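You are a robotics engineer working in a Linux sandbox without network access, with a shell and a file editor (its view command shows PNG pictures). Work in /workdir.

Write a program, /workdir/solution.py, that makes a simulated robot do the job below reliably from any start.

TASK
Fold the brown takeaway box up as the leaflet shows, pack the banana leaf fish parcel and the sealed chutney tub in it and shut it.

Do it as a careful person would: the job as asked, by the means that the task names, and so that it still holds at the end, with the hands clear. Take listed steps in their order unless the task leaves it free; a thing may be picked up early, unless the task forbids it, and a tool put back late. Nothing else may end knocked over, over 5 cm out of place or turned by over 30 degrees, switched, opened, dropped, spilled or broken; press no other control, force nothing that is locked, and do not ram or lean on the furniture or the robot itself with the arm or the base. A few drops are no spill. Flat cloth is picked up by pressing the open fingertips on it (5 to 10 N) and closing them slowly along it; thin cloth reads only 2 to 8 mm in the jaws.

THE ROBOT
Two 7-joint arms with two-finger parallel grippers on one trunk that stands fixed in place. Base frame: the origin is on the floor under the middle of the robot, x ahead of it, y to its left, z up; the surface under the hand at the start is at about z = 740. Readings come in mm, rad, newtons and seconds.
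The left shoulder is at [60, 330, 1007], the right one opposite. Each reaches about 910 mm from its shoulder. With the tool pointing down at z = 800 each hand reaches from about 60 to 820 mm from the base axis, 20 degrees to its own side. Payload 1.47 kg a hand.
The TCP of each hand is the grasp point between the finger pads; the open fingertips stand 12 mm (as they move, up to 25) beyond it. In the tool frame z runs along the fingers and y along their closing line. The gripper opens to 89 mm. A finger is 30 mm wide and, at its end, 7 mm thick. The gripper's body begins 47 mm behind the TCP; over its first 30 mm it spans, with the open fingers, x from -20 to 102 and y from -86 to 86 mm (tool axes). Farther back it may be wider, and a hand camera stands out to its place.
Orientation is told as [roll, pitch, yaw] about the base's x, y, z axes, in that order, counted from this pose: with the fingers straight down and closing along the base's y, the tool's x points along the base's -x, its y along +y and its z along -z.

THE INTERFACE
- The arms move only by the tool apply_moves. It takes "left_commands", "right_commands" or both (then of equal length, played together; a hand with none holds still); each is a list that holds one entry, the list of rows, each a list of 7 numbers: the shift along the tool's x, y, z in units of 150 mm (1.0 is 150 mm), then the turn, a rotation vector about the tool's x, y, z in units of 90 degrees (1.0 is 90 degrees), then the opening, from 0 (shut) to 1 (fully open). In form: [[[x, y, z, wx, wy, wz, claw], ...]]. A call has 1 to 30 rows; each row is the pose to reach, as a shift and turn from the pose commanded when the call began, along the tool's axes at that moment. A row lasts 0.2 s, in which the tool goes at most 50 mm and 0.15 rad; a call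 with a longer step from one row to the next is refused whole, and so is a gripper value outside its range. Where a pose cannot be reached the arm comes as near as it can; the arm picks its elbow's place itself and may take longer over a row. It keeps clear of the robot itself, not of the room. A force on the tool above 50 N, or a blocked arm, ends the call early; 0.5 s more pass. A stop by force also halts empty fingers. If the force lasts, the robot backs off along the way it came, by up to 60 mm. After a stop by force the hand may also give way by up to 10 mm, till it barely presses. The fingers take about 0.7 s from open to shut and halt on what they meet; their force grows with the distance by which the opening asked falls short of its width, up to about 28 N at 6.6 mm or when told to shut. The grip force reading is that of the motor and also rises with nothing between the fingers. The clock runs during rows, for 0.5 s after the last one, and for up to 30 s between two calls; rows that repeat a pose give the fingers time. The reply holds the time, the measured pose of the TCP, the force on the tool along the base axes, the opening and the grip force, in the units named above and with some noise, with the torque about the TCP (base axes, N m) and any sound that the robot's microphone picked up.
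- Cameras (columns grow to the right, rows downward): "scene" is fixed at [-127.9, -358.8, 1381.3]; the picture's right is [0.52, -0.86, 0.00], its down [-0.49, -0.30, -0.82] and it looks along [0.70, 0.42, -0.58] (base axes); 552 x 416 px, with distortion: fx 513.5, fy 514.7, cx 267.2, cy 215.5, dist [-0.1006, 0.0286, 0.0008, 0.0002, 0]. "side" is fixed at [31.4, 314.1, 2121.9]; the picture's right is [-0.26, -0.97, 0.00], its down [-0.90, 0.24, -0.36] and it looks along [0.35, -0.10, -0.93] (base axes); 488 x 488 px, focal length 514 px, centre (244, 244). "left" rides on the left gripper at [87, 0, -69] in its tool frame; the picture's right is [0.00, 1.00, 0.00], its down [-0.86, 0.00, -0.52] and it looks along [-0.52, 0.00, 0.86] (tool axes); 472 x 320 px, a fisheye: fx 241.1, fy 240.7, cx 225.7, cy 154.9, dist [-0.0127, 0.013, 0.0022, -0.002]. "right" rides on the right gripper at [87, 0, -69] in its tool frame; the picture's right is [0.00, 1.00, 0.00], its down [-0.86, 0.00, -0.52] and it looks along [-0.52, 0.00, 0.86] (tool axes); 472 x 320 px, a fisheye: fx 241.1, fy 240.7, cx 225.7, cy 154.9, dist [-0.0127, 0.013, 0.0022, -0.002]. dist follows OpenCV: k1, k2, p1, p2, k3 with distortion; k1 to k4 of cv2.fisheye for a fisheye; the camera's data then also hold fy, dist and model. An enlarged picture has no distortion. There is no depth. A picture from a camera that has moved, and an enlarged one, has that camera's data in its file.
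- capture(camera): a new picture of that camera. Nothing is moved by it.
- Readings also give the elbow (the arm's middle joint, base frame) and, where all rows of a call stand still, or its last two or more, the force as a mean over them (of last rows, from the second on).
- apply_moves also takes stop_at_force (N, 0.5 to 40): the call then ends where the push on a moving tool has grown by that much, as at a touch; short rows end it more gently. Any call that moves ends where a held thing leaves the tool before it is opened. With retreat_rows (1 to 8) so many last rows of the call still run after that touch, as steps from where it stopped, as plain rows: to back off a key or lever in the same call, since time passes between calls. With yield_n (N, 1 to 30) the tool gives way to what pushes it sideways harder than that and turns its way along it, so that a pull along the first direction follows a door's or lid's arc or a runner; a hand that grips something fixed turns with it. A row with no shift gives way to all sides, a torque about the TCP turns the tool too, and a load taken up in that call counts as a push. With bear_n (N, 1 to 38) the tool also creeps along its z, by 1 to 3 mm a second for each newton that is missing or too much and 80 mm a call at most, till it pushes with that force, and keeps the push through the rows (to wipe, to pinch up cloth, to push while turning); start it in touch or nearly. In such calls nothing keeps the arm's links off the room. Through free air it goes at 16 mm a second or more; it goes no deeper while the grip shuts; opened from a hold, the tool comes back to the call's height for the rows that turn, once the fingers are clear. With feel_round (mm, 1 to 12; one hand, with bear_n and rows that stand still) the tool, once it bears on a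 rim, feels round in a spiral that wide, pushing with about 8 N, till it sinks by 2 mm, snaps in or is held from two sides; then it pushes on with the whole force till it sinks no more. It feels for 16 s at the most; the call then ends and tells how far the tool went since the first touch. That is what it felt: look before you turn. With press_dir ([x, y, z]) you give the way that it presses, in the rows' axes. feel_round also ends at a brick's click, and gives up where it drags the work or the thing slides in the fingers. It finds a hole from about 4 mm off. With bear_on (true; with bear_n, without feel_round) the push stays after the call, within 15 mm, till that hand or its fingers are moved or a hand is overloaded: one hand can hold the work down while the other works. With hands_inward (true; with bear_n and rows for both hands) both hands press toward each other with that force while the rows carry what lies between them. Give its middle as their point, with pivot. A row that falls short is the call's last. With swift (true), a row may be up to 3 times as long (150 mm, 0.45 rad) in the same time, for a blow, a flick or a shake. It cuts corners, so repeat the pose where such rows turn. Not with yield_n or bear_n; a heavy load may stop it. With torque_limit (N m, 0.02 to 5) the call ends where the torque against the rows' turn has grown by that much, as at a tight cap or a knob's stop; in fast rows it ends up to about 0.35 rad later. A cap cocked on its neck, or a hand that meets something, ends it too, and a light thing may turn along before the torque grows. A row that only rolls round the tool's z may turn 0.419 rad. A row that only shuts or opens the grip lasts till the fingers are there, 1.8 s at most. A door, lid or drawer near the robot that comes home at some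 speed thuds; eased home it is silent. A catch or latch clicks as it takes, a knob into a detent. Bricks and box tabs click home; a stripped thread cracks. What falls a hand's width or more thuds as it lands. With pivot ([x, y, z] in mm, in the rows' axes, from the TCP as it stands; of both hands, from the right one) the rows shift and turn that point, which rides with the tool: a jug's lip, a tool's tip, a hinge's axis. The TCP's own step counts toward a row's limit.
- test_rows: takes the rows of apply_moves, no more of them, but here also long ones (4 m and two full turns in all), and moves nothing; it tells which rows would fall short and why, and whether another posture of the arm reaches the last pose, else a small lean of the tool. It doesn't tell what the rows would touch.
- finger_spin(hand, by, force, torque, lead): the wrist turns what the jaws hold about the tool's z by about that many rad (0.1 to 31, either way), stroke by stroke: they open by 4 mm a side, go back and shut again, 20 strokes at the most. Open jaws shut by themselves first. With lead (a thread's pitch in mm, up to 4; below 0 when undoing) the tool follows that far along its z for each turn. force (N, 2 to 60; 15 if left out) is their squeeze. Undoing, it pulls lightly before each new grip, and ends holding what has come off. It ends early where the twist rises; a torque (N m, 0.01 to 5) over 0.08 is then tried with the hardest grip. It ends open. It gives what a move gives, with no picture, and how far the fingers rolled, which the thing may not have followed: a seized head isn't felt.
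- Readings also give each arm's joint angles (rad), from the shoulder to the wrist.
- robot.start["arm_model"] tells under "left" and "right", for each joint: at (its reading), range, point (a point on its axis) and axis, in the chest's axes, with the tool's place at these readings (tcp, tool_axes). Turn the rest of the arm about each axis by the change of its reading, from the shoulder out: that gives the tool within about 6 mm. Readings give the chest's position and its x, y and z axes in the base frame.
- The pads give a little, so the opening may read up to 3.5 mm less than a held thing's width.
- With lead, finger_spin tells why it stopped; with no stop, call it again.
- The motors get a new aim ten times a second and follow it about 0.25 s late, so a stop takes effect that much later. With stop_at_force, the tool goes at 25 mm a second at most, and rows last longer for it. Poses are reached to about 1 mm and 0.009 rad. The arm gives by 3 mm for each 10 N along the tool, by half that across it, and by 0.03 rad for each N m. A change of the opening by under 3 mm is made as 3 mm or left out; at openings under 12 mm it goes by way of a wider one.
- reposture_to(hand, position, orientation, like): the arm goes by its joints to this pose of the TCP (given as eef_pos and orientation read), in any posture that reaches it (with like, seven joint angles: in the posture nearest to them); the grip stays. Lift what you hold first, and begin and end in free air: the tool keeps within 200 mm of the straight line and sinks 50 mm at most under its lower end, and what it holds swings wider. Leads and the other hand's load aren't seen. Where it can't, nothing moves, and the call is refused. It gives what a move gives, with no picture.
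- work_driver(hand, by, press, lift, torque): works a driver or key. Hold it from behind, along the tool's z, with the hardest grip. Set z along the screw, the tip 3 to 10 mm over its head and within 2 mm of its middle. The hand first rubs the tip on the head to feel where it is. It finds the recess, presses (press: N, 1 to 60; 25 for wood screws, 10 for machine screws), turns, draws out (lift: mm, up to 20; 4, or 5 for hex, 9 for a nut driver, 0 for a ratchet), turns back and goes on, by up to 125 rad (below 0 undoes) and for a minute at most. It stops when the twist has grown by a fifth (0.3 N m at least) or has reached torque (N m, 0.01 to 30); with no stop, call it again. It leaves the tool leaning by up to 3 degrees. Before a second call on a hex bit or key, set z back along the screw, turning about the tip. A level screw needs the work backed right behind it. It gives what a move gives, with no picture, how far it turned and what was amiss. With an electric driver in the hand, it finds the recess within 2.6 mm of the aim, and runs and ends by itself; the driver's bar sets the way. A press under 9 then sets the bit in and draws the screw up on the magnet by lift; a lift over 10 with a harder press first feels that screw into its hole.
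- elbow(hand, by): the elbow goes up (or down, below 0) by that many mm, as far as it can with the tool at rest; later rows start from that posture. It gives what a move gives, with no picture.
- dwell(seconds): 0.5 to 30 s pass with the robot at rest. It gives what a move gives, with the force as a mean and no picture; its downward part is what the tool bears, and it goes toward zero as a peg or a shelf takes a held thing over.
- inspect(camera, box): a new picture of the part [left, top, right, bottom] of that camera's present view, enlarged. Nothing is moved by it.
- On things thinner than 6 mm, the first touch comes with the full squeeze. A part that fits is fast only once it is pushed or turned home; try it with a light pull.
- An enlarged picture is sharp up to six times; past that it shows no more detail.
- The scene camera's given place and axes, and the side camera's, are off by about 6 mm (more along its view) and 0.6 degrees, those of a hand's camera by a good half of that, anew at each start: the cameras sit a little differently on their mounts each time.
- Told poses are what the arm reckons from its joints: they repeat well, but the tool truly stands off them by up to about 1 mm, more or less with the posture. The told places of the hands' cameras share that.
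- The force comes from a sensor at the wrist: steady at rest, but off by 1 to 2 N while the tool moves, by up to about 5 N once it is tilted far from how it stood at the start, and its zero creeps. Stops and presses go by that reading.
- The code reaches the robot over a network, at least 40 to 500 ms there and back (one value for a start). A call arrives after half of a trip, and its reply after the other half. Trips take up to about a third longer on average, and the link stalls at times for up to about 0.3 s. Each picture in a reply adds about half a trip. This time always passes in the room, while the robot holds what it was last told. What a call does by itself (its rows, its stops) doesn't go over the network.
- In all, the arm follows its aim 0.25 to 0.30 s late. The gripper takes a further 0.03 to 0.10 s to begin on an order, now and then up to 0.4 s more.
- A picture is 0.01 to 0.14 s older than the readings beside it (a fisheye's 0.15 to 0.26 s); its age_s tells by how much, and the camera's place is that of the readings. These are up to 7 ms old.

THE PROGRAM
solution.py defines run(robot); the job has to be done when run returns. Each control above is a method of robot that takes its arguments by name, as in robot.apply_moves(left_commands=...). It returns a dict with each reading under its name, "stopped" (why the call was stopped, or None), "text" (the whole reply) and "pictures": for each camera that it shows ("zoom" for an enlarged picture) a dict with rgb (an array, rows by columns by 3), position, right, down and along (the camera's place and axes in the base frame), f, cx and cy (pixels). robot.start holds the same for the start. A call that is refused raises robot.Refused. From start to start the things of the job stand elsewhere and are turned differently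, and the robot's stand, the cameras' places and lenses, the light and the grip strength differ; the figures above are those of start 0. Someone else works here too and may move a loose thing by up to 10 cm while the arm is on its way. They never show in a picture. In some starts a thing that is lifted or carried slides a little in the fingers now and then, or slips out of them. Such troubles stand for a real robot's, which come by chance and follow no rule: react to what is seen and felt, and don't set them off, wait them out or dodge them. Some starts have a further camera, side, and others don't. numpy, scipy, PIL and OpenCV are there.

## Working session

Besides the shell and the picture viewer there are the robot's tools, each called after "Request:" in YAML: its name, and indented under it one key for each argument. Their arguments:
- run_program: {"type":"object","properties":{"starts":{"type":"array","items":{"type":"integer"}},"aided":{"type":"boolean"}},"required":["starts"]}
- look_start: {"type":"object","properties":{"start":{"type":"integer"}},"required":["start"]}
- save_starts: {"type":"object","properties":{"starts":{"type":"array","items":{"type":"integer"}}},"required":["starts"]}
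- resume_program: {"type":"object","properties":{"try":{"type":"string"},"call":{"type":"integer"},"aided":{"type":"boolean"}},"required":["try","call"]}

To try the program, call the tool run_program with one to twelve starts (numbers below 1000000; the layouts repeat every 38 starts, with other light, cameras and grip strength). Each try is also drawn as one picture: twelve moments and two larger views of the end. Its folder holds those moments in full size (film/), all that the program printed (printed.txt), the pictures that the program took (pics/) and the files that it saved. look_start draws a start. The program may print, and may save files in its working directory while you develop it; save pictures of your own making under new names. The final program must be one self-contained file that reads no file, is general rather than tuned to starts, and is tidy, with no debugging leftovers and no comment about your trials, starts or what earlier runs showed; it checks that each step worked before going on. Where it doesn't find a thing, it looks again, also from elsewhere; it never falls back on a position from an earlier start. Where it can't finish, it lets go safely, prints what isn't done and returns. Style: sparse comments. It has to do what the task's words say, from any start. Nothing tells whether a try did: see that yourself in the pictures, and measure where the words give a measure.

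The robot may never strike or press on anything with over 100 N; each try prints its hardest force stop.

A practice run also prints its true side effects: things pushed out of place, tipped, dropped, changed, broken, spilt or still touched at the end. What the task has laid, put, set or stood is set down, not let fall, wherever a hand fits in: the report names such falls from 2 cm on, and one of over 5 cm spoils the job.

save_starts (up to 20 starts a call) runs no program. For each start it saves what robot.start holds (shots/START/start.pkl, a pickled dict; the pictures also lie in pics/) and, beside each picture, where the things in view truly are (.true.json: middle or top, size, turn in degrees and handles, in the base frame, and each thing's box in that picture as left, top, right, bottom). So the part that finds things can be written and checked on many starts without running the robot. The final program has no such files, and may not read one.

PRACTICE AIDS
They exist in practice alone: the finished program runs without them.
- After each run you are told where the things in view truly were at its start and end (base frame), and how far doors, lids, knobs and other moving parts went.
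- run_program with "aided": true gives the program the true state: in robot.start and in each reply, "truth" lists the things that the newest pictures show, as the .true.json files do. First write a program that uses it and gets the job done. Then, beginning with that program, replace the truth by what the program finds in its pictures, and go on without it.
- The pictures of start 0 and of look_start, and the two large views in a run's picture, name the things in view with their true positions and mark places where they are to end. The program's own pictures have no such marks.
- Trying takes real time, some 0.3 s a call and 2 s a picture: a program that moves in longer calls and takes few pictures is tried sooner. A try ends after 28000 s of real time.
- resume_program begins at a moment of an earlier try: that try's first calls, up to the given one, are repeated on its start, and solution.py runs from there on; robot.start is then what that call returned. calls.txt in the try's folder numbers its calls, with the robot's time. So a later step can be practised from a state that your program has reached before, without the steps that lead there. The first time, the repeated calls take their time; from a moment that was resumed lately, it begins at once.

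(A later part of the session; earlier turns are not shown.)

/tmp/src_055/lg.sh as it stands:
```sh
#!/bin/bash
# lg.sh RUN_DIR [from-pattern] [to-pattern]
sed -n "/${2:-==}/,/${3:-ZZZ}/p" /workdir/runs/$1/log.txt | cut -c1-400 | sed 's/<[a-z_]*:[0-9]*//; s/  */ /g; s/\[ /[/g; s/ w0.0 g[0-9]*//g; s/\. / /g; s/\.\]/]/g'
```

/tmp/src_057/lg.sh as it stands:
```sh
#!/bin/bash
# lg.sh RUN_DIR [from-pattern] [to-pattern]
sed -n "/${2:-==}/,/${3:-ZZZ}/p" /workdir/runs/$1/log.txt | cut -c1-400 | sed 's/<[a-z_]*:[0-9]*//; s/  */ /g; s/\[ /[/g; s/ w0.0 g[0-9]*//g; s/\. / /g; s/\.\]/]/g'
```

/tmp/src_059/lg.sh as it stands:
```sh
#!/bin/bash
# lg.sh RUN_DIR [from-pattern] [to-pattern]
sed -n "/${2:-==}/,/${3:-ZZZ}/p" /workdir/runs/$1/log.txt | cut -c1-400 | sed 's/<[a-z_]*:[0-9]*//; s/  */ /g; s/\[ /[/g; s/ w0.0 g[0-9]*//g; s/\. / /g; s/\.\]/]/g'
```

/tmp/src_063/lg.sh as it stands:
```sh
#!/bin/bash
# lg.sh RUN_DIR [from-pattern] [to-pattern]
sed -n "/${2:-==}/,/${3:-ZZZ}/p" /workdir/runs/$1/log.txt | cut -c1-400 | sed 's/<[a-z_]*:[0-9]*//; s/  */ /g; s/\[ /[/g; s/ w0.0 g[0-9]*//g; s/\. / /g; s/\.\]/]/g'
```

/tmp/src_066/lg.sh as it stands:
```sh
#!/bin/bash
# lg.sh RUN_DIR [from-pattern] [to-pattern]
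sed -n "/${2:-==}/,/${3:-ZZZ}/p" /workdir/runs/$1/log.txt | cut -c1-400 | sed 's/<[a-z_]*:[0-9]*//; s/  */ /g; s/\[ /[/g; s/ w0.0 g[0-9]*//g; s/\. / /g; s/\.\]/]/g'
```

```bash
cd /workdir; wc -l src/*.py; cat src/plan.py
```

```text
  269 src/core.py
  147 src/main.py
  112 src/plan.py
   41 src/room.py
  439 src/steps.py
   22 src/tv.py
  285 src/vision.py
   16 src/x_items.py
  120 src/x_log.py
   14 src/x_survey.py
   17 src/x_t.py
 1482 total
REACH = 705
OUTWARD = {'left': -90, 'right': 90}

# What a stage needs: the base's setback from the table's edge, the spots where a hand works
# (hand, X, Y, heading, lowest Z), and left and right spots with the gap between the arms.
STAGES = {
    'ears': (60, [(hand, -SIDE[hand] * x, y, OUTWARD[hand], z) for hand in SIDE
                  for x, y, z in ((171, 0, 0), (142, 95, 8), (125, 135, 8),
                                  (142, -95, 8), (125, -135, 8))],
             [((-62, 0), (60, -55), 78), ((-60, -55), (62, 0), 78)]),
    'front': (90, [('right', 15, -216, 0, 0), ('right', 20, -200, 90), ('left', -35, 100, -90)],
              [((-35, 50), (15, -70), 73)]),
    'lid': (20, [('left', -158, 232, -90, 0), ('right', 158, 232, 90, 0),
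                 ('left', -15, 364, 180, 0), ('left', -94, 195, 0), ('right', 55, -83, 90)],
            [((-15, 300), (25, 175), 68)]),
    'pack': (80, [('left', 0, 305, 180), ('right', 0, -180, 90), ('right', 125, 200, 90, 0)],
             [((0, 58), (0, -81), 73)]),
}


def spread(poses, points):
    """Box points in the base frame, for each of many poses."""
    x, y = np.array(points, float).T
    c, s = cos(poses[..., 2:]), sin(poses[..., 2:])
    return np.stack([poses[..., :1] + c * x - s * y, poses[..., 1:2] + s * x + c * y], -1)


def hand_slack(room, poses, hand, x, y, heading, z=20):
    """How many mm are to spare around an upright hand at this box point."""
    stalk = vec(sin(heading), -cos(heading))
    tip, camera = np.moveaxis(spread(poses, [(x, y), (x, y) + 95 * stalk]), -2, 0)
    out = norm(tip - shoulder(hand), axis=-1)
    wrist = wrist_angle(hand, tip, poses[..., 2] + 90 + heading)
    slack = [room.grid.read(room.tall, tip) - 60, room.grid.read(room.tall, camera) - 30,
             REACH - out, out - 200, tip[..., 0] - 195, 1.8 * (169 - np.abs(wrist - 180))]
    if z < 20:
        slack.append(room.grid.read(room.any, tip) - 20)
    if z == 0:
        slack.append(tip[..., 0] - room.edge - 12)
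    return np.min(slack, axis=0)


def arm_gap(poses, left, right):
    """The gap between the arms seen from above, below zero where they cross."""
    tips = np.moveaxis(spread(poses, [left, right]), -2, 0)
    gaps = []
    for hand, own, other in zip(SIDE, tips, tips[::-1]):
        arm, other = own - shoulder(hand), other - shoulder(hand)
        k = np.clip((arm * other).sum(axis=-1) / (arm * arm).sum(axis=-1), 0, 1)
        crossed = (k < 1) & (SIDE[hand] * wrap(bearing(other) - bearing(arm)) > 0)
        gaps.append(norm(other - k[..., None] * arm, axis=-1) * np.where(crossed, -1, 1))
    return np.minimum(*gaps)


def outline_slack(room, poses, footprint):
    points = np.vstack([np.linspace(a, b, int(norm(b - a) / 25) + 1, endpoint=False)
                        for a, b in zip(footprint, np.roll(footprint, -1, axis=0))])
    return room.grid.read(room.any, spread(poses, points)).min(axis=-1)


def first_fold(room, frame):
    """How to fold a side where the blank lies: sign, lifter, its Y, the holder's Y and heading."""
    def merit(choice):
        sign, hand, y, off, turn = choice
        pose, hold = frame.pose[None], (-62 * sign, y + off)
        slack = [hand_slack(room, pose, OTHER[hand], *hold, turn - 90 * sign, 0)]
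        for x, z in ((171, 0), (125, 40), (78, 25)):
            slack += [hand_slack(room, pose, hand, sign * x, y, 90 * sign, z),
                      arm_gap(pose, *((sign * x, y), hold)[::SIDE[hand]]) - 100]
        return min(np.min(slack), 30) - 0.1 * abs(y) - 0.3 * abs(off) - 0.1 * abs(turn)

    sign, hand, y, off, turn = max(product((1, -1), SIDE, (0, -30, 30, -60, 60), (0, -40, 40),
                                           (0, -45, 45)), key=merit)
    return sign, hand, y, y + off, turn - 90 * sign


def better_pose(room, frame, footprint, stage):
    """Where the box should go for this stage, or None if it will do where it is."""
    poses = np.stack(np.meshgrid(np.arange(260, 640, 10.), np.arange(-120, 260, 10.),
                                 np.arange(-114, -65, 4.)), -1).reshape(-1, 3)
    poses = np.vstack([frame.pose, poses])
    setback, spots, pairs = STAGES[stage]
    slack = np.min([outline_slack(room, poses, footprint), poses[:, 0] - room.edge - setback,
                    outline_slack(room, (poses + frame.pose) / 2, footprint) + 35]
                   + [hand_slack(room, poses, *spot) for spot in spots]
                   + [arm_gap(poses, left, right) - gap for left, right, gap in pairs], axis=0)
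    merit = (np.minimum(slack, 18) - 0.5 * np.abs(wrap(poses[:, 2] + 90))
             - 0.02 * norm(poses[:, :2] - frame.pose[:2], axis=1) - 0.02 * np.abs(poses[:, 1] - 80))
    return None if merit[0] > merit.max() - 8 else poses[merit.argmax()]


def best_path(room, frame, footprint, goal, grips):
    """The grip and the poses by which to slide the box to the goal, around other things."""
    k = np.linspace(0, 1, 25)[:, None]
    line = frame.pose + k * vec(*(goal - frame.pose)[:2], wrap(goal[2] - frame.yaw))
    waves = sin(180 * k * (1, 2, 3)) / (1, 2, 3)
    rng, bend = np.random.default_rng(0), np.zeros((3, 3))
    for scale in (1, 1, 0.7, 0.5, 0.3, 0.2, 0.1):
        bends = bend + rng.normal(size=(150, 3, 3)) * (60, 60, 20) * scale
        bends[0] = bend
        paths = line + waves @ bends
        length = norm(np.diff(paths, axis=1) * (1, 1, 3), axis=2).sum(axis=1)
        box = np.minimum(outline_slack(room, paths, footprint), paths[..., 0] - room.edge - 10)
        hands = np.array([hand_slack(room, paths, *grip) for grip in grips])
        cost = (length + (np.maximum(15 - box, 0) ** 2).sum(axis=1)
                + (np.maximum(20 - hands, 0) ** 2).sum(axis=2)
                + vec(*(40 * SIDE[grip[0]] * np.sign(grip[1]) for grip in grips))[:, None])
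        grip, best = np.unravel_index(cost.argmin(), cost.shape)
        bend = bends[best]
    return grips[grip], paths[best]
```

```bash
cd /workdir; cat src/steps.py
```

```text
PARKS = {'left': (280, 400, -90), 'right': (280, -420, 90)}
SURVEY = [(300, 200, 460, 0, 10), (500, 200, 460, 0, 10), (330, -60, 460, 0, 10),
          (600, 80, 430, 180, 5), (480, 250, 430, 270, 10)]
HIGH = 300


def view(x, y, z, yaw, back):
    """The waypoint that puts a hand's camera here, leaning back toward the vertical."""
    R = rot_z(yaw) @ rot([0, np.radians(back), 0]) @ DOWN
    return vec(x, y, TABLE + z) - R @ (87, 0, -69), R, JAWS


def park(hand):
    x, y, yaw = PARKS[hand]
    return vec(x, y, TABLE + HIGH + 24), rot_z(yaw) @ DOWN, 0


def expect(condition, trouble):
    if not condition:
        raise Failed(trouble)


class Bench:
    """Knows the box and the room, and holds, carries and looks at the box."""

    def __init__(self, robot):
        self.robot, self.rig = robot, Rig(robot)
        self.fix = {hand: np.zeros(6) for hand in SIDE}
        self.box = self.room = self.shots = self.holder = self.load = None
        self.done = set()

    def tip(self, *spot, **how):
        return self.box.tip(*spot, **how)

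    def at(self, hand):
        return self.box.local(self.rig.fingertip(hand))

    def force(self, hand):
        return self.rig.force(hand) @ self.box.R

    def pushing(self, waypoint, force, give):
        """Aims past the waypoint by what the arm yields under this force on the finger."""
        return waypoint[0] - give @ self.box.R @ force, *waypoint[1:]

    def shot(self, hand):
        picture = self.robot.capture(camera=hand)['pictures'][hand]
        p, R = self.rig.pose(hand)
        return Shot(picture, (p + self.rig.bias[hand], R), self.rig.width(hand), self.fix[hand])

    def go(self, **goals):
        """Takes the hands over everything to their goals; a hand without one is parked."""
        rig = self.rig
        routes = {hand: rig.route(hand, goals.get(hand, park(hand)), HIGH - 10) for hand in SIDE}
        try:
            rig.move_both({hand: route[:-2] for hand, route in routes.items()}, step=48)
        except OutOfReach:
            expect(min(rig.fingertip(hand)[2] for hand in SIDE) > TABLE + 150, 'an arm is stuck')
            for hand in SIDE:
                rig.posture(hand, routes[hand][-3])
        for hand in SIDE:
            out, twist = rig.elbow_out(hand), abs(rig.last[hand + '_joint angles'][2])
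            if (len(goals) == 2 and (out < -15 or twist > 0.6) or hand in goals and out > 150
                    or twist > 1.1):
                with suppress(self.robot.Refused):
                    rig.posture(hand, routes[hand][-3])
        rig.move_both({hand: route[-2:] for hand, route in routes.items()}, step=48)

    def get_ready(self):
        for hand in SIDE:
            low = park(hand)[0][2] - self.rig.aim[hand][0][2]
            self.rig.move(hand, [self.rig.raised(hand, max(low, 0))])
            self.rig.posture(hand, park(hand))

    def match(self, shots, calibrate=False):
        footprint, edges = shape(self.done)
        for fresh in (False, True)[self.box is None:]:
            start = rough_pose(shots, footprint) if fresh else self.box
            frame, support = fit_pose(shots, start, edges, calibrate)
            if support >= 19:
                self.box, self.shots = frame, shots
                return True
        return False

    def survey(self):
        shots = []
        for spot in SURVEY:
            self.go(left=view(*spot))
            shots.append(self.shot('left'))
        expect(self.match(shots, calibrate=self.room is None), 'the box is not to be found')
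        self.fix['left'] = shots[0].fix
        self.room = Room(shots, self.box, shape(self.done)[0])

    def look(self):
        if self.box is None:
            self.get_ready()
            return self.survey()
        for sign in (-1, 1):
            out = self.box.world((25 * sign, 75, 0))[:2] - shoulder('left')
            spot = shoulder('left') + out * min(1, 625 / norm(out))
            yaw = self.box.yaw + 90 + 90 * sign
            if abs(wrist_angle('left', spot, yaw) - 180) < 150:
                self.go(left=view(*spot, 310, yaw, 15))
                if self.match([self.shot('left')]):
                    return None
        return self.survey()

    def card_along(self, start, end):
        """Whether the last look shows unbroken card from one box point to the other."""
        votes = 0
        for shot in self.shots:
            pixels = shot.project(self.box.world(np.linspace(start, end, 12)))
            # Shade makes card and table warmer alike.
            tan = shot.read(shot.warmth + 0.22 * shot.light, pixels)
            tan = tan[shot.read(shot.clear, pixels) > 0.99]
            if len(tan) > 8:
                votes += 1 if tan.min() > max(0.13, tan.max() - 0.12) else -1
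        return votes > 0

    def touch_down(self, hand, x, y, heading):
        """Feels for the bare table and levels the hand on it."""
        for low in (-2, -3.5, -5):
            self.rig.move(hand, [self.tip(x, y, z, heading) for z in (6, 3, 1.5, 0, -1, low, low)])
            expect(self.at(hand)[2] < 5, 'something lies beside the card')
            if self.force(hand)[2] > 1.5:
                return self.rig.level(hand)
        raise Failed('there is no table beside the card')

    def hold(self, hand, x, y, heading, brace=(0, 0), force=34, tilt=0):
        """Pins the card to the table, already leaning against the push that is to come."""
        rig, top = self.rig, CARD + 6 * abs(sin(tilt))
        rig.move(hand, [self.tip(x, y, top + z, heading, tilt=tilt)
                        for z in (6, 3, 1, 0, -1, -1.5, -1.5)])
        expect(self.at(hand)[2] < top + 5, 'the card is not flat under the finger')
        self.holder = hand
        for goal in ((0, 0, 0.6 * force), (*brace, force)):
            give, (p, R, _) = rig.give(hand), rig.aim[hand]
            rest = p + give @ rig.force(hand), R, 0
            rig.move(hand, [self.pushing(rest, goal, give)] * 2, step=4)
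        expect(self.force(hand)[2] > 0.6 * force, 'the card is not pinned')

    def unhold(self):
        hand, self.holder = self.holder, None
        (aim, R, _), p = self.rig.aim[hand], self.rig.pose(hand)[0]
        self.rig.move(hand, [(q, R, 0) for q in ((aim + p) / 2, p + (0, 0, 1), p + (0, 0, 8))])

    def pinch(self, hand, x, y, heading):
        self.rig.move(hand, [self.tip(x, y, 20, heading, 40)], step=25)
        self.rig.move(hand, [self.tip(x, y, 20, heading)] * 4)
        expect(1 < self.rig.width(hand) < 12, 'the wall is not in the jaws')

    def unpinch(self, hand):
        self.rig.move(hand, [self.rig.raised(hand, z, 34) for z in (0, 0, 0, 60)], step=25)

    def arrange(self, stage):
        """Slides the box, by a wall that stands, to where there is room for the stage."""
        for _ in range(3):
            footprint = shape(self.done)[0]
            goal = better_pose(self.room, self.box, footprint, stage)
            if goal is None:
                return
            if 'front wall' in self.done:
                grips = [(hand, 0, -83, OUTWARD[hand]) for hand in SIDE]
            else:
                grips = [(hand, 99 * sign, 0, heading) for hand in SIDE for heading in (0, 180)
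                         for name, sign in (('right', 1), ('left', -1))
                         if name + ' side' in self.done]
            (hand, x, y, heading), path = best_path(self.room, self.box, footprint, goal, grips)
            self.go(**{hand: self.tip(x, y, 75, heading, 40)})
            self.pinch(hand, x, y, heading)
            if not self.rig.play({hand: [Frame(*pose).tip(x, y, 20, heading) for pose in path]},
                                 step=20, turn=0.07):
                self.box = Frame(*goal)
            self.unpinch(hand)
            self.look()


class Folder(Bench):
    """The folds. Card springs back, so each crease is bent well over and held for a while."""

    def confirm(self, fold, *vacated):
        """Counts the fold as done unless a look finds card along lines that it should vacate."""
        self.done.add(fold)
        self.look()
        if any(self.card_along(*line) for line in vacated):
            self.done.remove(fold)
            raise Failed('the fold has not stayed')

    def bend(self, hand, hinge, heading, length, end, seconds):
        """Cranks a flat panel up by its edge, with the narrow side of the shut fingers."""
        hinge, out = vec(*hinge), vec(sin(heading), -cos(heading))
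        self.touch_down(hand, *(hinge + out * (length + 22)), heading)
        give, offset = self.rig.give(hand), 0

        def edge(angle, radius):
            reach = radius * cos(angle) + CARD / 2 * sin(angle) + 16 + offset
            return self.tip(*(hinge + out * reach),
                            radius * sin(angle) + CARD / 2 * (1 - cos(angle)), heading)

        def arc(angle, short, inward=0, bear=0):
            lift = interp(angle, [0, 12, 90], [0, 5.5, 4.5])
            force = (*(out * (inward * cos(angle) + lift * sin(angle))),
                     inward * sin(angle) - lift * cos(angle) + bear)
            return self.pushing(edge(angle, length - short), force, give)

        self.rig.move(hand, [arc(0, 0, inward, 3) for inward in (0, 18, 18)], step=3)
        if self.force(hand)[:2] @ out > 8:
            offset = max((self.at(hand)[:2] - hinge) @ out - length - 16, -3)
            self.rig.move(hand, [arc(a, interp(a, [0, 45, 70], [0, 1, 6]),
                                     interp(a, [42, 65, 85], [18, 8, 0]))
                                 for a in (0, 3, *range(6, 51, 4), 55, 60, 65, 70, 78, 78)]
                          + [edge(a, length + 9) for a in (75, 75, 45, 10)])
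        # Now that the panel stands off the table, the finger gets well under its edge.
        self.rig.move(hand, [arc(a, 7) for a in (*np.arange(end, 32, -9)[::-1], end)], step=12)
        self.rig.wait(seconds)
        bent = self.force(hand)
        self.rig.move(hand, [edge(end - back, length - 7) for back in (20, 40, 65, 75)])
        self.rig.move(hand, [self.rig.raised(hand, 60)])
        expect(norm(bent - self.force(hand)) > 1.2, 'the panel slipped off the finger')

    def fold_panel(self, hand, hinge, heading, length, pin, end, seconds=8):
        out = vec(sin(heading), -cos(heading))
        self.go(**{hand: self.tip(*(hinge + out * (length + 22)), 70, heading),
                   OTHER[hand]: self.tip(*pin[:2], 70, pin[2])})
        self.hold(OTHER[hand], *pin, brace=-5 * out)
        self.bend(hand, hinge, heading, length, end, seconds)
        self.unhold()

    def confirm_side(self, sign):
        self.confirm('right side' if sign > 0 else 'left side',
                     [(sign * 104, 0, 0), (sign * 132, 0, 0)])

    def first_side(self):
        sign, hand, y, pin_y, heading = first_fold(self.room, self.box)
        self.fold_panel(hand, (99 * sign, y), 90 * sign, 50, (-62 * sign, pin_y, heading), 149)
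        self.confirm_side(sign)

    def second_side(self):
        hand = 'left' if 'right side' in self.done else 'right'
        sign = -SIDE[hand]
        self.fold_panel(hand, (99 * sign, 0), 90 * sign, 50, (-62 * sign, 0, -90 * sign), 149)
        self.confirm_side(sign)

    def ears(self, hand):
        sign, heading = -SIDE[hand], OUTWARD[hand]

        def face(end, angle, depth=1.5, z=17):
            normal = vec(cos(angle), sin(angle))
            radius = interp(angle, [-25, -20, 50, 110], [30, 44, 44, 37])
            x, y = (radius * vec(-sin(angle), cos(angle)) + normal * (CARD / 2 - depth)
                    + (16, 9) * np.clip(4 * normal, -1, 1))
            return self.tip(sign * (99 + x), end * (83.2 + y), z, heading)

        self.go(**{hand: face(-1, -25, -14, 80),
                   OTHER[hand]: self.tip(-62 * sign, 0, 70, -heading)})
        self.hold(OTHER[hand], -62 * sign, 0, -heading, force=28)
        for end in (-1, 1):
            # The finger rises as it pushes, which keeps the ear's corner off the base.
            self.rig.move(hand, [face(end, -25, -14, z) for z in (80, 8)]
                          + [face(end, a, z=interp(a, [0, 70], [8, 17]))
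                             for a in (*range(-20, 148, 10), 148, 148)], step=25)
            expect(norm(self.force(hand)) < 8, 'an ear is caught')
            self.rig.wait(8)
            self.rig.move(hand, [face(end, a) for a in (133, 118, 100, 90, 80)]
                          + [face(end, 80, -4), face(end, 80, -6, 80)])
        # The ears have pulled the side outward a little.
        self.rig.move(hand, [self.tip(sign * x, 0, z, heading) for x, z in (
            (142, 80), (142, 30), (120, 30), *[(112, 30)] * 8, (130, 30))], step=25)
        self.unhold()
        self.confirm(hand + ' ears', *([(sign * 101, end * 95, 35), (sign * 106, end * 130, 35)]
                                       for end in (-1, 1)))

    def hold_base(self, right):
        self.go(left=self.tip(-35, 50, 80, -90, tilt=-15), right=right)
        self.hold('left', -35, 50, -90, force=26, tilt=-15)

    def roll_front(self):
        """Raises the front wall by the blank's end and rolls that end over into the box."""
        def end(angle, short, drop=0):
            r = 104.4 - short
            return self.tip(15, -86.6 - r * cos(angle) - CARD / 2 * sin(angle) + offset,
                            max(0.3 * drop, r * sin(angle) - drop), 0)

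        def over(wall, top, x=15):
            a = wall + top
            y = -86.6 - 50 * cos(wall) - 46 * cos(a) - CARD / 2 * sin(a)
            return self.tip(x, y + offset + interp(a, [175, 205], [0, 24]),
                            50 * sin(wall) + 46 * sin(a) + CARD / 2 * (1 - cos(a)), 0)

        move = partial(self.rig.move, 'right')
        self.hold_base(self.tip(15, -216, 80, 0))
        self.touch_down('right', 15, -216, 0)
        move([self.tip(15, -198.5, -0.6, 0)] * 2, step=4)
        untouched, offset = self.force('right')[1] < -4, -15.5
        if untouched:
            # A light first lift sets the crease, so that the finger can get under the edge.
            offset = self.at('right')[1] + 191
            move([end(a, interp(a, [0, 15, 30], [8, 5.5, 4.5]))
                  for a in (1, 2.5, 4, *range(6, 31, 3))])
            self.rig.wait(4)
            move([end(a, 3) for a in (24, 18, 12)] + [self.tip(15, -216, z, 0) for z in (16, 3)])
        move([end(a, interp(a, [8, 20, 33, 48, 70], [3, 6, 11, 14, 15]), 10)
              for a in (7, 7, 10, 13, 16, 20, 24, 28, 33, 38, 43, 48, 55, 62, 70)], step=8)
        for part in ([(58, 50), (72, 48), (88, 46)], [(90, 60), (90, 75)], [(90, 90), (90, 102)],
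                     [(90, 114), (90, 126)], [(90, 136), (90, 145)]):
            move([over(*angles) for angles in part], step=7)
            expect(norm(self.force('right')) < 22, 'the inner wall is caught')
        self.rig.wait(6)
        bent = self.force('right')
        move([over(86, 116), over(80, 90, 25), over(65, 70, 45), self.tip(60, -95, 105, 0)])
        expect(norm(bent - self.force('right')) > 1 or not untouched, 'the wall slipped off')
        self.unhold()
        self.confirm('front roll', [(0, -125, 0), (0, -185, 0)])

    def front_wall(self):
        """Squeezes the inner wall against the outer one and presses its tabs into their slots."""
        def jaws(y, z, width, tilt, order=None):
            p, R, _ = self.tip(20, y + width / 2 * cos(tilt), z + width / 2 * sin(tilt), 90,
                               width, tilt)
            return p, R, width if order is None else order

        def squeeze(waypoints, turn):
            # The wall may seem to leave the jaws as it folds.
            if self.rig.play({'right': waypoints}, 4, turn):
                self.rig.play({'right': waypoints[-1:]}, 4, turn)
            expect(norm(self.force('right')) < 30, 'the inner wall is caught')

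        move, width = partial(self.rig.move, 'right'), partial(self.rig.width, 'right')
        self.hold_base(jaws(-132, 96, 86, 26))
        move([jaws(-132, 26, 86, 26)])
        move([jaws(-112, 32, 86, 27)]
             + [jaws(-89, 40, w, 28) for w in (86, 86, *range(80, 47, -4), 48, 48)], step=10)
        for part in ([(-89, 34, 48, 20), (-89, 26, 47, 14)],
                     [(-88.5, 20, 43, 9), (-88, 14, 35, 2)]):
            squeeze([jaws(*spot) for spot in part], 0.05)
        # Leaning outward as they shut, the pads lift the tabs along over the base.
        for opening in (30, 22, 20, 20):
            squeeze([jaws(-91, 9, opening, -7)] * 3, 0.05)
            for tilt in (-7, -4, -1, 2, 4):
                squeeze([jaws(-88 + min(tilt, 0) / 2, 9, width(), tilt, 0)] * 4, 0.03)
            squeeze([jaws(-88, 9, width(), 0, 0)] * 4, 0.03)
            down = width() < 10.5
            if down:
                break
        move([self.tip(20, -83, z, 90, 88) for z in (12,) * 5 + (90,)])
        expect(down, 'the inner wall is not down')
        move([self.tip(20, -80, z, 90) for z in (70, 70, 58)])
        move([self.tip(20, -80, z, 90) for z in (53, 50, 50, 46, 46, 42, 42, 42)], step=2)
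        move([self.tip(20, -80, 70, 90)])
        expect(self.rig.clicks >= 2, 'the tabs have not clicked home')
        self.unhold()
        self.confirm('front wall')

    def flap(self):
        # Left half bent, the flap later presses on the front wall and keeps the lid shut.
        self.fold_panel('left', (-15, 299.3), 180, 41.2, (25, 175, 90), 103, 4)
        self.confirm('flap')

    def wing(self, hand):
        sign = -SIDE[hand]
        self.fold_panel(hand, (94.4 * sign, 232), 90 * sign, 41.8, (-55 * sign, 232, -90 * sign),
                        155)
        self.confirm(hand + ' wing', [(sign * 99, 180, 0), (sign * 127, 180, 0)])

    def back_wall(self):
        """Swings back wall and lid up together, by the left wing."""
        def wing(angle, width=3, back=0):
            p, R, _ = self.tip(-94.4, 86.6 + 108.4 * cos(angle) - 15 * sin(angle),
                               CARD / 2 + 108.4 * sin(angle) + 15 * cos(angle), 0, width,
                               interp(angle, [0, 88], [-35, 45]))
            return p - R[:, 2] * back, R, width if width > 3 else 0

        move = partial(self.rig.move, 'left')
        self.go(left=wing(0, 36, 70), right=self.tip(55, -83, 75, 90, 40))
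        self.pinch('right', 55, -83, 90)
        move([wing(0, 36)], step=20)
        move([wing(0)] * 4)
        expect(1 < self.rig.width('left') < 6, 'the wing is not in the jaws')
        move([wing(a) for a in (*range(10, 81, 10), 88)], step=10, turn=0.08)
        self.rig.wait(8)
        expect(self.rig.width('left') > 1, 'the wing slipped out')
        move([wing(a) for a in (80, 70, 60, 50, 42)], step=10, turn=0.08)
        move([wing(42, 36)] * 3 + [wing(42, 36, 60), self.tip(-94, 120, 220, 0, 36)])
        self.unpinch('right')
        self.confirm('back wall')

    def lid(self):
        """The left hand swings the lid over and pins the box; the right one tucks the flap in."""
        def stop(y, z):
            return self.tip(0, y, z, 90, tilt=15)

        def rim(angle):
            return self.tip(0, 102.6 + 212 * cos(angle) + CARD / 2 * sin(angle),
                            212 * sin(angle) - 18, 180)

        def top(angle, radius=140, lean=0):
            y = 86.6 - radius * sin(angle) + CARD / 2 * cos(angle)
            z = 50 + radius * cos(angle) + CARD / 2 * (1 + sin(angle))
            return self.tip(0, y + 16 * cos(lean), z - 16 * sin(lean), 180, tilt=-lean)

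        def flat(angle, force=14):
            # Laid flat across the hinge, the fingertip both sets the lid's angle and pins the box.
            return self.pushing(top(angle, 27, 90 - angle), (0, 0, force), self.rig.give('left'))

        move = self.rig.move
        self.go(left=self.tip(0, 295, 185, 180), right=stop(-110, 90))
        move('right', [stop(-100, 30), stop(-95.5, 30)], step=25)
        move('left', [self.tip(0, 295, 110, 180), *map(rim, (36, 42, 46, *range(50, 91, 5))),
                      *map(top, range(4, 41, 4))], step=25)
        move('right', [stop(-135, 58), stop(-135, 90)], step=20)
        move('left', [top(44), top(48), top(52, 110, 5), top(56, 80, 10), top(60, 50, 16),
                      top(64, 27, 21)], step=12)
        for further in (0, 3, 6):
            move('left', [top(64, 27, 21), flat(69, 4), flat(69), flat(69)], step=3)
            expect(6 < self.force('left')[2] < 28, 'the hinge is not under the finger')
            # The finger goes the way of the flap's edge, so that nothing has to slide.
            move('right', [stop(-68 - 42 * cos(a), 100 - 42 * sin(a)) for a in range(10, 71, 10)]
                 + [stop(further - 77, 59)] * 2, step=4)
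            expect(norm(self.force('right')) < 15, 'the flap is caught')
            move('left', [flat(79, 17)] * 3, turn=0.025)
            move('right', [stop(-110, 58), self.tip(70, -140, 95, 90)], step=20)
            move('left', [flat(86), flat(86), flat(84, 0), top(70, 27, 6)], step=3, turn=0.025)
            move('left', [self.tip(0, y, 100, 180) for y in (70, -20)], step=20)
            caught = self.rig.play({'left': [self.tip(0, -20, 53, 180)] * 2}, 3, stop_at_force=9)
            if not caught or self.at('left')[2] < 58:
                break
            move('left', [self.tip(0, y, 100, 180) for y in (-20, 70)] + [top(55, 27, 21)], step=20)
        else:
            raise Failed('the flap does not go in')
        self.rig.wait(8)
        move('left', [self.rig.raised('left', 15)], step=3)
        self.confirm('lid')
        x, y, _ = self.box.world((-220, -20, 0))
        self.go(left=view(x, y, 230, self.box.yaw, -12))
        self.shots = [self.shot('left')]
        if self.card_along((95, -55, 63), (95, -15, 63)):
            self.done.remove('lid')
            raise Failed('it has sprung open')
```

```bash
cd /workdir; cat src/core.py src/main.py
```

```text
"""Folds the takeaway box, packs the parcel and the tub, and shuts it.

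Box frame: origin under the middle of the base, X to the right, Y toward the lid.
Lengths are in mm, angles in degrees. A hand's heading is 0 with its camera toward -Y.
"""
from collections import namedtuple
from contextlib import suppress
from functools import partial
from itertools import product

import cv2
import numpy as np
from scipy import ndimage
from scipy.optimize import least_squares
from scipy.spatial.transform import Rotation

norm, interp = np.linalg.norm, np.interp

TABLE = 740.0
DOWN = np.diag([-1.0, 1.0, -1.0])
SIDE = {'left': 1, 'right': -1}
OTHER = {'left': 'right', 'right': 'left'}
JAWS = 88.8
JOINT_GIVE = np.array([0.61, 1.07, 1.46, 1.09, 3.57, 2.0, 0.0]) * 1e-6
TOOL_GIVE = np.diag([0.25, 0.25, 0.296])


class Failed(Exception):
    pass


class OutOfReach(Failed):
    pass


def vec(*v):
    return np.array(v, float)


def sin(a):
    return np.sin(np.radians(a))


def cos(a):
    return np.cos(np.radians(a))


def bearing(v):
    return np.degrees(np.arctan2(v[..., 1], v[..., 0]))


def wrap(a):
    return (a + 180) % 360 - 180


def rot(v):
    return Rotation.from_rotvec(v).as_matrix()


def rot_x(a):
    return rot([np.radians(a), 0, 0])


def rot_z(a):
    return rot([0, 0, np.radians(a)])


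def rotvec(R):
    return Rotation.from_matrix(R).as_rotvec()


def shoulder(hand):
    return vec(60, 330 * SIDE[hand])


def tip_length(width):
    """How far the fingertips stand beyond the TCP at this opening."""
    return np.sqrt(55 ** 2 - (35.465 - (JAWS - width) / 2) ** 2) - 30.04


def wrist_angle(hand, xy, yaw):
    """Roll of a downward tool from where its camera faces the shoulder; it can't pass 0."""
    return (yaw - bearing(xy - shoulder(hand))) % 360


class Frame:
    """A pose on the table."""

    def __init__(self, x, y, yaw):
        self.pose = vec(x, y, yaw)
        self.origin, self.yaw, self.R = vec(x, y, TABLE), yaw, rot_z(yaw)

    def world(self, points):
        return self.origin + np.asarray(points, float) @ self.R.T

    def local(self, points):
        return (points - self.origin) @ self.R

    def tip(self, x, y, z, heading, width=0, tilt=0):
        """The waypoint that puts the middle of the fingertips at this point."""
        R = self.R @ rot_x(tilt) @ rot_z(90 + heading) @ DOWN
        return self.world((x, y, z)) - R[:, 2] * tip_length(width), R, width


class Arm:
    def __init__(self, model, chest):
        self.q0 = np.array(model['at'])
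        self.points = np.array(model['point']) + chest
        self.axes = np.array(model['axis']) / norm(model['axis'], axis=1)[:, None]
        self.p = np.array(model['tcp']) + chest
        self.R = Rotation.from_matrix(np.array(model['tool_axes']).T).as_matrix()

    def forward(self, q):
        R, t, points, axes = np.eye(3), np.zeros(3), [], []
        for point, axis, angle in zip(self.points, self.axes, q - self.q0):
            points.append(R @ point + t)
            axes.append(R @ axis)
            Q = rot(axes[-1] * angle)
            R, t = Q @ R, Q @ (t - points[-1]) + points[-1]
        p = R @ self.p + t
        return p, R @ self.R, np.hstack([np.cross(axes, p - points), axes]).T

    def inverse(self, p, R, q):
        """Joint angles with the elbow up and a little outward, clear of the other arm."""
        free = [0, 1, 3, 4, 5, 6]
        for _ in range(80):
            q[2] = np.clip(q[1] / 2, 0, 0.35)
            p1, R1, J = self.forward(q)
            error = np.r_[(p - p1) / 300, rotvec(R @ R1.T)]
            J = J[:, free] / vec(300, 300, 300, 1, 1, 1)[:, None]
            step = np.linalg.solve(J.T @ J + 1e-3 * np.eye(6), J.T @ error)
            q[free] += step / max(1, np.abs(step).max() / 0.3)
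        q[6] = np.radians(wrap(np.degrees(q[6])))
        return q


class Rig:
    """Plays waypoints (position, rotation, opening) and keeps the latest readings."""

    def __init__(self, robot):
        self.robot, self.last, self.aim, self.clicks = robot, robot.start, {}, 0
        chest = np.array(robot.start['chest position'])
        self.arms = {h: Arm(robot.start['arm_model'][h], chest) for h in SIDE}
        self.bias = {h: np.zeros(3) for h in SIDE}
        for hand in SIDE:
            self.aim[hand] = (*self.pose(hand), min(JAWS, self.width(hand)))

    def note(self, reply):
        self.last = reply
        self.clicks += reply['text'].count('click')

    def pose(self, hand):
        R = Rotation.from_euler('xyz', self.last[hand + '_orientation']).as_matrix()
        return self.last[hand + '_eef_pos'] - self.bias[hand], R @ DOWN

    def force(self, hand):
        return np.array(self.last[hand + '_ft_force'])

    def width(self, hand):
        return self.last[hand + '_width']

    def fingertip(self, hand):
        p, R = self.pose(hand)
        return p + R[:, 2] * tip_length(self.width(hand))

    def give(self, hand):
        """Deflection of the fingertip per newton on it."""
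        _, R, J = self.arms[hand].forward(np.array(self.last[hand + '_joint angles']))
        J = J[:3] + np.cross(J[3:].T, R[:, 2] * tip_length(0)).T
        return (J * JOINT_GIVE) @ J.T + R @ TOOL_GIVE @ R.T

    def sync(self, hand):
        p, R = self.pose(hand)
        if norm(self.force(hand)) > 4:
            p = p - self.give(hand) @ self.force(hand)
        self.aim[hand] = (p, R, self.aim[hand][2])

    def level(self, hand):
        """Takes the fingertip's present height as the table's."""
        (p, R, width), error = self.aim[hand], vec(0, 0, self.fingertip(hand)[2] - TABLE)
        self.bias[hand] += error
        self.aim[hand] = (p - error, R, width)

    def wait(self, seconds):
        self.note(self.robot.dwell(seconds=seconds))

    def rows(self, paths, step, turn):
        """Cuts paths of equal length into rows, so that the hands reach waypoints together."""
        rows, now = [], [self.aim[hand] for hand in paths]
        for goal in zip(*paths.values()):
            legs = [(p, q - p, R, rotvec(R.T @ Q), width)
                    for (p, R, _), (q, Q, width) in zip(now, goal)]
            n = int(max(max(norm(d) / step, norm(w) / turn) for _, d, _, w, _ in legs) - 1e-9) + 1
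            rows += [[(p + d * k, R @ rot(w * k), width) for p, d, R, w, width in legs]
                     for k in np.arange(1, n + 1) / n]
            now = goal
        return rows

    def play(self, paths, step=40, turn=0.14, **options):
        """Moves the hands together; returns why the robot stopped, if it did."""
        rows = self.rows(paths, step, turn)
        for i in range(0, len(rows), 30):
            commands = {}
            for hand, part in zip(paths, zip(*rows[i:i + 30])):
                p, R, _ = self.aim[hand]
                commands[hand + '_commands'] = [[
                    np.r_[R.T @ (q - p) / 150, rotvec(R.T @ Q) / (np.pi / 2), w / JAWS].tolist()
                    for q, Q, w in part]]
                self.aim[hand] = part[-1]
            self.note(self.robot.apply_moves(**commands, **options))
            short = 'out of reach' in self.last['text']
            for hand in SIDE:
                astray = norm(self.aim[hand][0] - self.pose(hand)[0]) > 2.5
                if self.last['stopped'] or (short and hand in paths) or (
                        astray and norm(self.force(hand)) < 2):
                    self.sync(hand)
            if short:
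                raise OutOfReach('an arm could not follow its path')
            if self.last['stopped']:
                return self.last['stopped']
        return None

    def move(self, hand, waypoints, **options):
        self.move_both({hand: waypoints}, **options)

    def move_both(self, paths, **options):
        stopped = self.play(paths, **options)
        if stopped:
            raise Failed(stopped)

    def raised(self, hand, by, width=None):
        p, R, now = self.aim[hand]
        return p + vec(0, 0, by), R, now if width is None else width

    def route(self, hand, goal, clear=0):
        """Waypoints up, across and down to the goal, rolling the way the wrist allows."""
        p, R, width = self.aim[hand]
        q, Q, end_width = goal
        a, b = (wrist_angle(hand, s[:2], bearing((S @ DOWN)[:, 0])) for s, S in ((p, R), (q, Q)))
        path = []
        for k in np.linspace(0, 1, 5):
            x, y, z = p + (q - p) * k
            out = vec(x, y) - shoulder(hand)
            wrist = norm(out - 250 * {0: R, 1: Q}.get(k, DOWN)[:2, 2])
            ceiling = TABLE + interp(wrist, [500, 610, 660, 700], [450, 320, 220, 120])
            z = max(z, min(ceiling, max(p[2], q[2], TABLE + clear + tip_length(0))))
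            upright = rot_z(a + (b - a) * k + bearing(out)) @ DOWN
            path.append((vec(x, y, z), {0: R, 1: Q}.get(k, upright), end_width if k else width))
        return path + [goal, goal]

    def travel(self, hand, goal):
        self.move(hand, self.route(hand, goal), step=48)

    def elbow_out(self, hand):
        """How far the elbow stands outside the line from the shoulder to the hand."""
        x, y = self.aim[hand][0][:2] - shoulder(hand)
        elbow = self.last[hand + '_elbow'][:2] - shoulder(hand)
        return SIDE[hand] * elbow @ (-y, x) / np.hypot(x, y)

    def posture(self, hand, goal):
        p, R, _ = goal
        swing = -SIDE[hand] * np.radians(bearing(p[:2] - shoulder(hand)))
        like = self.arms[hand].inverse(p, R, vec(swing, 0.2, 0, 2, 0, 0.8, 0))
        self.note(self.robot.reposture_to(
            hand=hand, position=p.tolist(), like=like.tolist(),
            orientation=Rotation.from_matrix(R @ DOWN).as_euler('xyz').tolist()))
        self.sync(hand)


SEARCH = [[(300, -200, 380, 0, 0), (480, -460, 380, 90, 0), (690, -220, 350, 180, 0)],
          [(330, -50, 380, 0, 0), (420, -280, 380, 90, 0), (650, -100, 330, 180, 0)],
          [(330, -400, 380, 0, 0), (560, -520, 330, 90, 0), (690, -380, 350, 180, 0)]]

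# How each thing is found from afar and from close by, the fingertips' height on it, the
# opening that holds it gently, and the spots and headings that suit it in the box.
Thing = namedtuple('Thing', 'find close height grip spots headings')
THINGS = {'parcel': Thing(find_parcel, close_parcel, 9, 45, [(-36, 5)], (0, 180)),
          'tub': Thing(find_tub, close_tub, 16, 46,
                       [(45, 5), (-45, 5), *product((60, -60), (-22, 30))], (90,))}


class Job(Folder):
    def wrist(self, waypoint):
        return wrist_angle('right', waypoint[0][:2], bearing((waypoint[1] @ DOWN)[:, 0]))

    def grasp(self, name, frame, z, width):
        """The waypoint over a thing, with the camera away from the box and the wrist free."""
        def merit(waypoint):
            outward = waypoint[1][:, 0] @ self.box.R[:, 0]
            return outward - max(0, abs(self.wrist(waypoint) - 180) - 155)

        if name == 'tub':
            frame = Frame(*frame.pose[:2], self.box.yaw + 90)
        return *max((frame.tip(0, 0, z, heading, 52) for heading in (0, 180)), key=merit)[:2], width

    def hover(self, name):
        """Finds the thing, brings the hand over it and makes sure that it is still there."""
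        thing = THINGS[name]
        for spots in SEARCH:
            shots = []
            for spot in spots:
                self.go(right=view(*spot))
                shots.append(self.shot('right'))
            far = thing.find(shots, Grid(2, (self.room.edge + 15, 850), (-620, 320)))
            if far:
                self.go(right=self.grasp(name, far, 75, 80))
                near = thing.close(self.shot('right'), far.origin)
                if near and norm(near.origin - far.origin) < 22:
                    return Frame(*(2 * near.pose[:2] + far.pose[:2]) / 3, near.yaw)
        raise Failed('it is not to be seen')

    def pick(self, name):
        thing, frame, rig = THINGS[name], self.hover(name), self.rig
        rig.travel('right', self.grasp(name, frame, 62, 80))
        rig.move('right', [self.grasp(name, frame, thing.height, 80)] * 2, step=3, stop_at_force=5)
        rig.move('right', [rig.raised('right', 0, w) for w in (60, 56, 56, *[thing.grip] * 4)])
        self.load = name
        rig.move('right', [rig.raised('right', z) for z in (2, 6, 13, 22, 31, 38, 42)])
        expect(self.holding(), 'it is not in the jaws')

    def holding(self):
        return self.load and self.rig.last['right_grip_force'] > 3

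    def set_down(self):
        """Lowers the load till it rests, then lets go."""
        p, R, width = self.rig.aim['right']
        for z, step in ((30, 4), (4, 1.25)):
            goal = vec(*p[:2], min(p[2], TABLE + z + tip_length(52))), R, width
            if self.rig.play({'right': [goal]}, step, stop_at_force=3.5):
                break
        self.load = None
        self.rig.move('right', [self.rig.raised('right', z, 66) for z in (0, 0, 0, 10, 80)],
                      step=20)

    def packed(self, name):
        """A frame on the thing if the last look shows it in the box."""
        frame = THINGS[name].find(self.shots, around(self.box.origin, 130))
        inside = frame and (np.abs(self.box.local(frame.origin)[:2]) < (76, 56)).all()
        return frame if inside else None

    def pack(self, name):
        def over(x, y, z):
            return *self.tip(x, y, thing.height + z, heading, 52)[:2], thing.grip

        def gap(spot):
            beside = np.abs(parcel.local(self.box.world((*spot, 0)))[:2]) - (26, 50)
            return min(norm(np.maximum(beside, 0)), 42)

        if self.packed(name):
            return
        thing, rig, parcel = THINGS[name], self.rig, self.packed('parcel')
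        x, y = max(thing.spots, key=gap) if parcel else thing.spots[0]
        self.pick(name)
        now = self.wrist(rig.aim['right'])
        heading = min(thing.headings, key=lambda h: abs(self.wrist(self.tip(0, 0, 0, h)) - now))
        # It is carried low, and lifted over the wall at the last.
        low = [over(175, -10, 42)] if self.at('right')[0] > 160 else []
        for goal in [*low, over(175 if low else x, -10, 72), over(x, y, 72)]:
            rig.move('right', rig.route('right', goal)[:-1], step=18, turn=0.1)
            expect(self.holding(), 'it slipped out')
        self.set_down()
        self.look()
        expect(self.packed(name), 'it is not in its place')

    def back_off(self):
        """Lets go of whatever is held and lifts both hands, the pinning one last."""
        if self.holding():
            self.set_down()
        self.load = None
        for hand in sorted(SIDE, key=lambda hand: hand == self.holder):
            if hand == self.holder:
                self.unhold()
            width = self.rig.width(hand)
            width = 0 if width < 1 else min(width + 20, JAWS)
            self.rig.play({hand: [self.rig.raised(hand, z, width) for z in (0, 0, 0, 70)]}, 15)

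    def attempt(self, name, stage, work):
        for again in range(3):
            try:
                if again or self.box is None:
                    self.look()
                if stage:
                    self.arrange(stage)
                work()
                return True
            except (Failed, self.robot.Refused) as trouble:
                print(f'{name}: {trouble}')
                with suppress(Failed, self.robot.Refused):
                    self.back_off()
        return False

    def steps(self):
        return [('first side', None, self.first_side),
                ('second side', 'ears', self.second_side),
                ('left ears', 'ears', lambda: self.ears('left')),
                ('right ears', 'ears', lambda: self.ears('right')),
                ('front roll', 'front', self.roll_front),
                ('front wall', 'front', self.front_wall),
                ('flap', 'lid', self.flap),
                ('left wing', 'lid', lambda: self.wing('left')),
                ('right wing', 'lid', lambda: self.wing('right')),
                ('back wall', 'lid', self.back_wall),
                ('parcel', 'pack', lambda: self.pack('parcel')),
                ('tub', 'pack', lambda: self.pack('tub')),
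                ('lid', None, self.lid)]


def run(robot):
    job = Job(robot)
    steps = job.steps()
    while steps and job.attempt(*steps[0]):
        steps.pop(0)
    with suppress(Failed, robot.Refused):
        job.go()
    if steps:
        print('Not done:', ', '.join(name for name, *_ in steps))
```

```bash
cd /workdir; cat /tmp/v3.py; src/lg.sh 068_start1048 '== ' | grep -E '==|fit #|pose|goal' | head -60
```

```text
exec(open('/tmp/lib.py').read())
import glob
from multiprocessing import Pool
def slackof(room,box,fp,stage):
    poses=box.pose[None]; setback,spots,pairs=STAGES[stage]
    return np.min([outline_slack(room, poses, fp), poses[:, 0] - room.edge - setback]+[hand_slack(room, poses, *spot) for spot in spots]+[arm_gap(poses, l, r) - gap for l, r, gap in pairs])
def one(run):
    edge,a,t=pickle.load(open(run+'/room.pkl','rb')); room=Room.__new__(Room); room.grid=Grid(4); room.edge=edge; room.any=np.float32(a); room.tall=np.float32(t)
    f=open(run+'/states.pkl','rb'); box=Frame(*pickle.load(f)['box']); o=[]
    done={'right side' if first_fold(room,box)[0]>0 else 'left side'}
    for stage,add in (('ears',['right side','left side']),('front',['front roll','front wall']),('lid',['flap','left wing','right wing','back wall']),('pack',[])):
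        fp=shape(done)[0]; g=better_pose(room,box,fp,stage); s=''
        if g is not None:
            grips=[(h,0,-83,OUTWARD[h]) for h in SIDE] if 'front wall' in done else [(h,99*s,0,hd) for h in SIDE for hd in (0,180) for n,s in (('right',1),('left',-1)) if n+' side' in done]
            gr,p=best_path(room,box,fp,g,grips); box=Frame(*g); s='o%.0f h%.0f'%(outline_slack(room,p,fp).min(),hand_slack(room,p,*gr).min())
        o.append('%s s%.0f %s'%(box.pose.astype(int),slackof(room,box,fp,stage),s))
        done|=set(add)
    return '%2d %d '%(int(run.split('start')[1])%38,edge)+' | '.join(o)
runs={}
for r in sorted(glob.glob('/workdir/runs/05[789]_*')+glob.glob('/workdir/runs/06[235]_*')):
    if os.path.exists(r+'/states.pkl') and os.path.exists(r+'/room.pkl'): runs[int(r.split('start')[1])%38]=r
with Pool(4) as p:
    for l in p.map(one,[runs[k] for k in sorted(runs)]): print(l.replace('  ',' ').replace('[ ','['))
== first side t=0.0
 fit #4 [523.9 164.1 -87.1] sup 226 moved [-0.1 -1.9 0.9] err [1.9 -0.9 0 ] [2 4.4 -2.7 -0 -0.2 0 ]
 fit #5 [523.6 164.9 -86.8] sup 49 moved [-0.2 0.8 0.3] err [1.6 -0.1 -0.3] RBE=-10 RFE=-10 RS=85 
== second side t=92.0
 fit #6 [419.3 219 -89.9] sup 52 moved [-0.7 -1 0.1] err [2.3 -0 0.1] RBE=-10 RFE=-10 RS=85 
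 fit #7 [419 217.1 -90.1] sup 52 moved [-0.3 -1.9 -0.2] err [2 0.1 -0.1] LBE=-12 LFE=-12 LS=86 RBE=-10 RFE=-10 RS=85 
== left ears t=171.5
 fit #8 [420.1 216 -90.1] sup 51 moved [1.1 -1.1 0.1] err [3.1 -0 -0.1] LBE=85 LFE=86 LS=87 RBE=-10 RFE=-10 RS=85 
== right ears t=229.5
 fit #9 [420.1 216.3 -90 ] sup 50 moved [0 0.3 0.1] err [3.1 -0.7 0 ] LBE=84 LFE=86 LS=87 RBE=84 RFE=86 RS=86 
== front roll t=289.4
 fit #10 [438.8 179.6 -82 ] sup 52 moved [-1.2 -0.4 -0 ] err [1.8 -0.4 -0.1] LBE=84 LFE=86 LS=87 RBE=83 RFE=86 RS=86 
 fit #11 [439.4 180 -81.8] sup 34 moved [0.7 0.4 0.2] err [2.4 -0 0.1] FW=51 IW=31 LBE=84 LFE=86 LS=87 RBE=83 RFE=86 RS=86 WT=57 
== front wall t=376.6
 fit #12 [438.9 182.2 -82.1] sup 85 moved [-0.5 2.2 -0.2] err [0.9 0.2 -0.1] FW=89 IW=91 LBE=84 LFE=89 LS=89 RBE=83 RFE=89 RS=89 WT=88 
== flap t=428.9
 fit #13 [290.7 150.6 -74.2] sup 64 moved [0.7 0.6 -0.2] err [0.7 1.6 -0.4] FW=89 IW=92 LBE=84 LFE=89 LS=89 RBE=83 RFE=89 RS=89 WT=87 
 fit #14 [289.8 148.5 -73.8] sup 45 moved [-0.9 -2.1 0.4] err [-0.2 0.5 -0.1] FW=89 IW=92 LBE=84 LFE=89 LS=89 RBE=83 RFE=89 RS=89 WT=87 
== left wing t=493.2
 fit #15 [289.4 147.7 -73.6] sup 37 moved [-0.4 -0.8 0.2] err [0.4 0.7 0.1] FW=89 IW=92 LBE=84 LFE=89 LS=89 RBE=83 RFE=89 RS=89 WT=87 
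== right wing t=540.8
 fit #16 [288 148.2 -73.5] sup 37 moved [-1.4 0.5 0.1] err [-0 1.2 0.2] FW=89 IW=92 LBE=84 LFE=89 LS=89 RBE=83 RFE=89 RLW=91 RS=89 WT=87 
== back wall t=588.6
 fit #17 [288.4 147.7 -73.5] sup 37 moved [0.4 -0.5 0 ] err [-0.6 0.7 -0.3] BW=18 FW=89 IW=92 L=-2 LBE=85 LLW=89 LS=89 RBE=84 RFE=89 RLW=91 RS=89 WT=86 
 fit #18 [289.6 147.7 -73.6] sup 37 moved [1.2 0.1 -0.1] err [0.6 0.7 0.2] BW=21 IW=92 L=-1 LBE=85 LF=58 LLW=88 LS=89 RBE=84 RFE=89 RLW=91 RS=89 WT=86 
```

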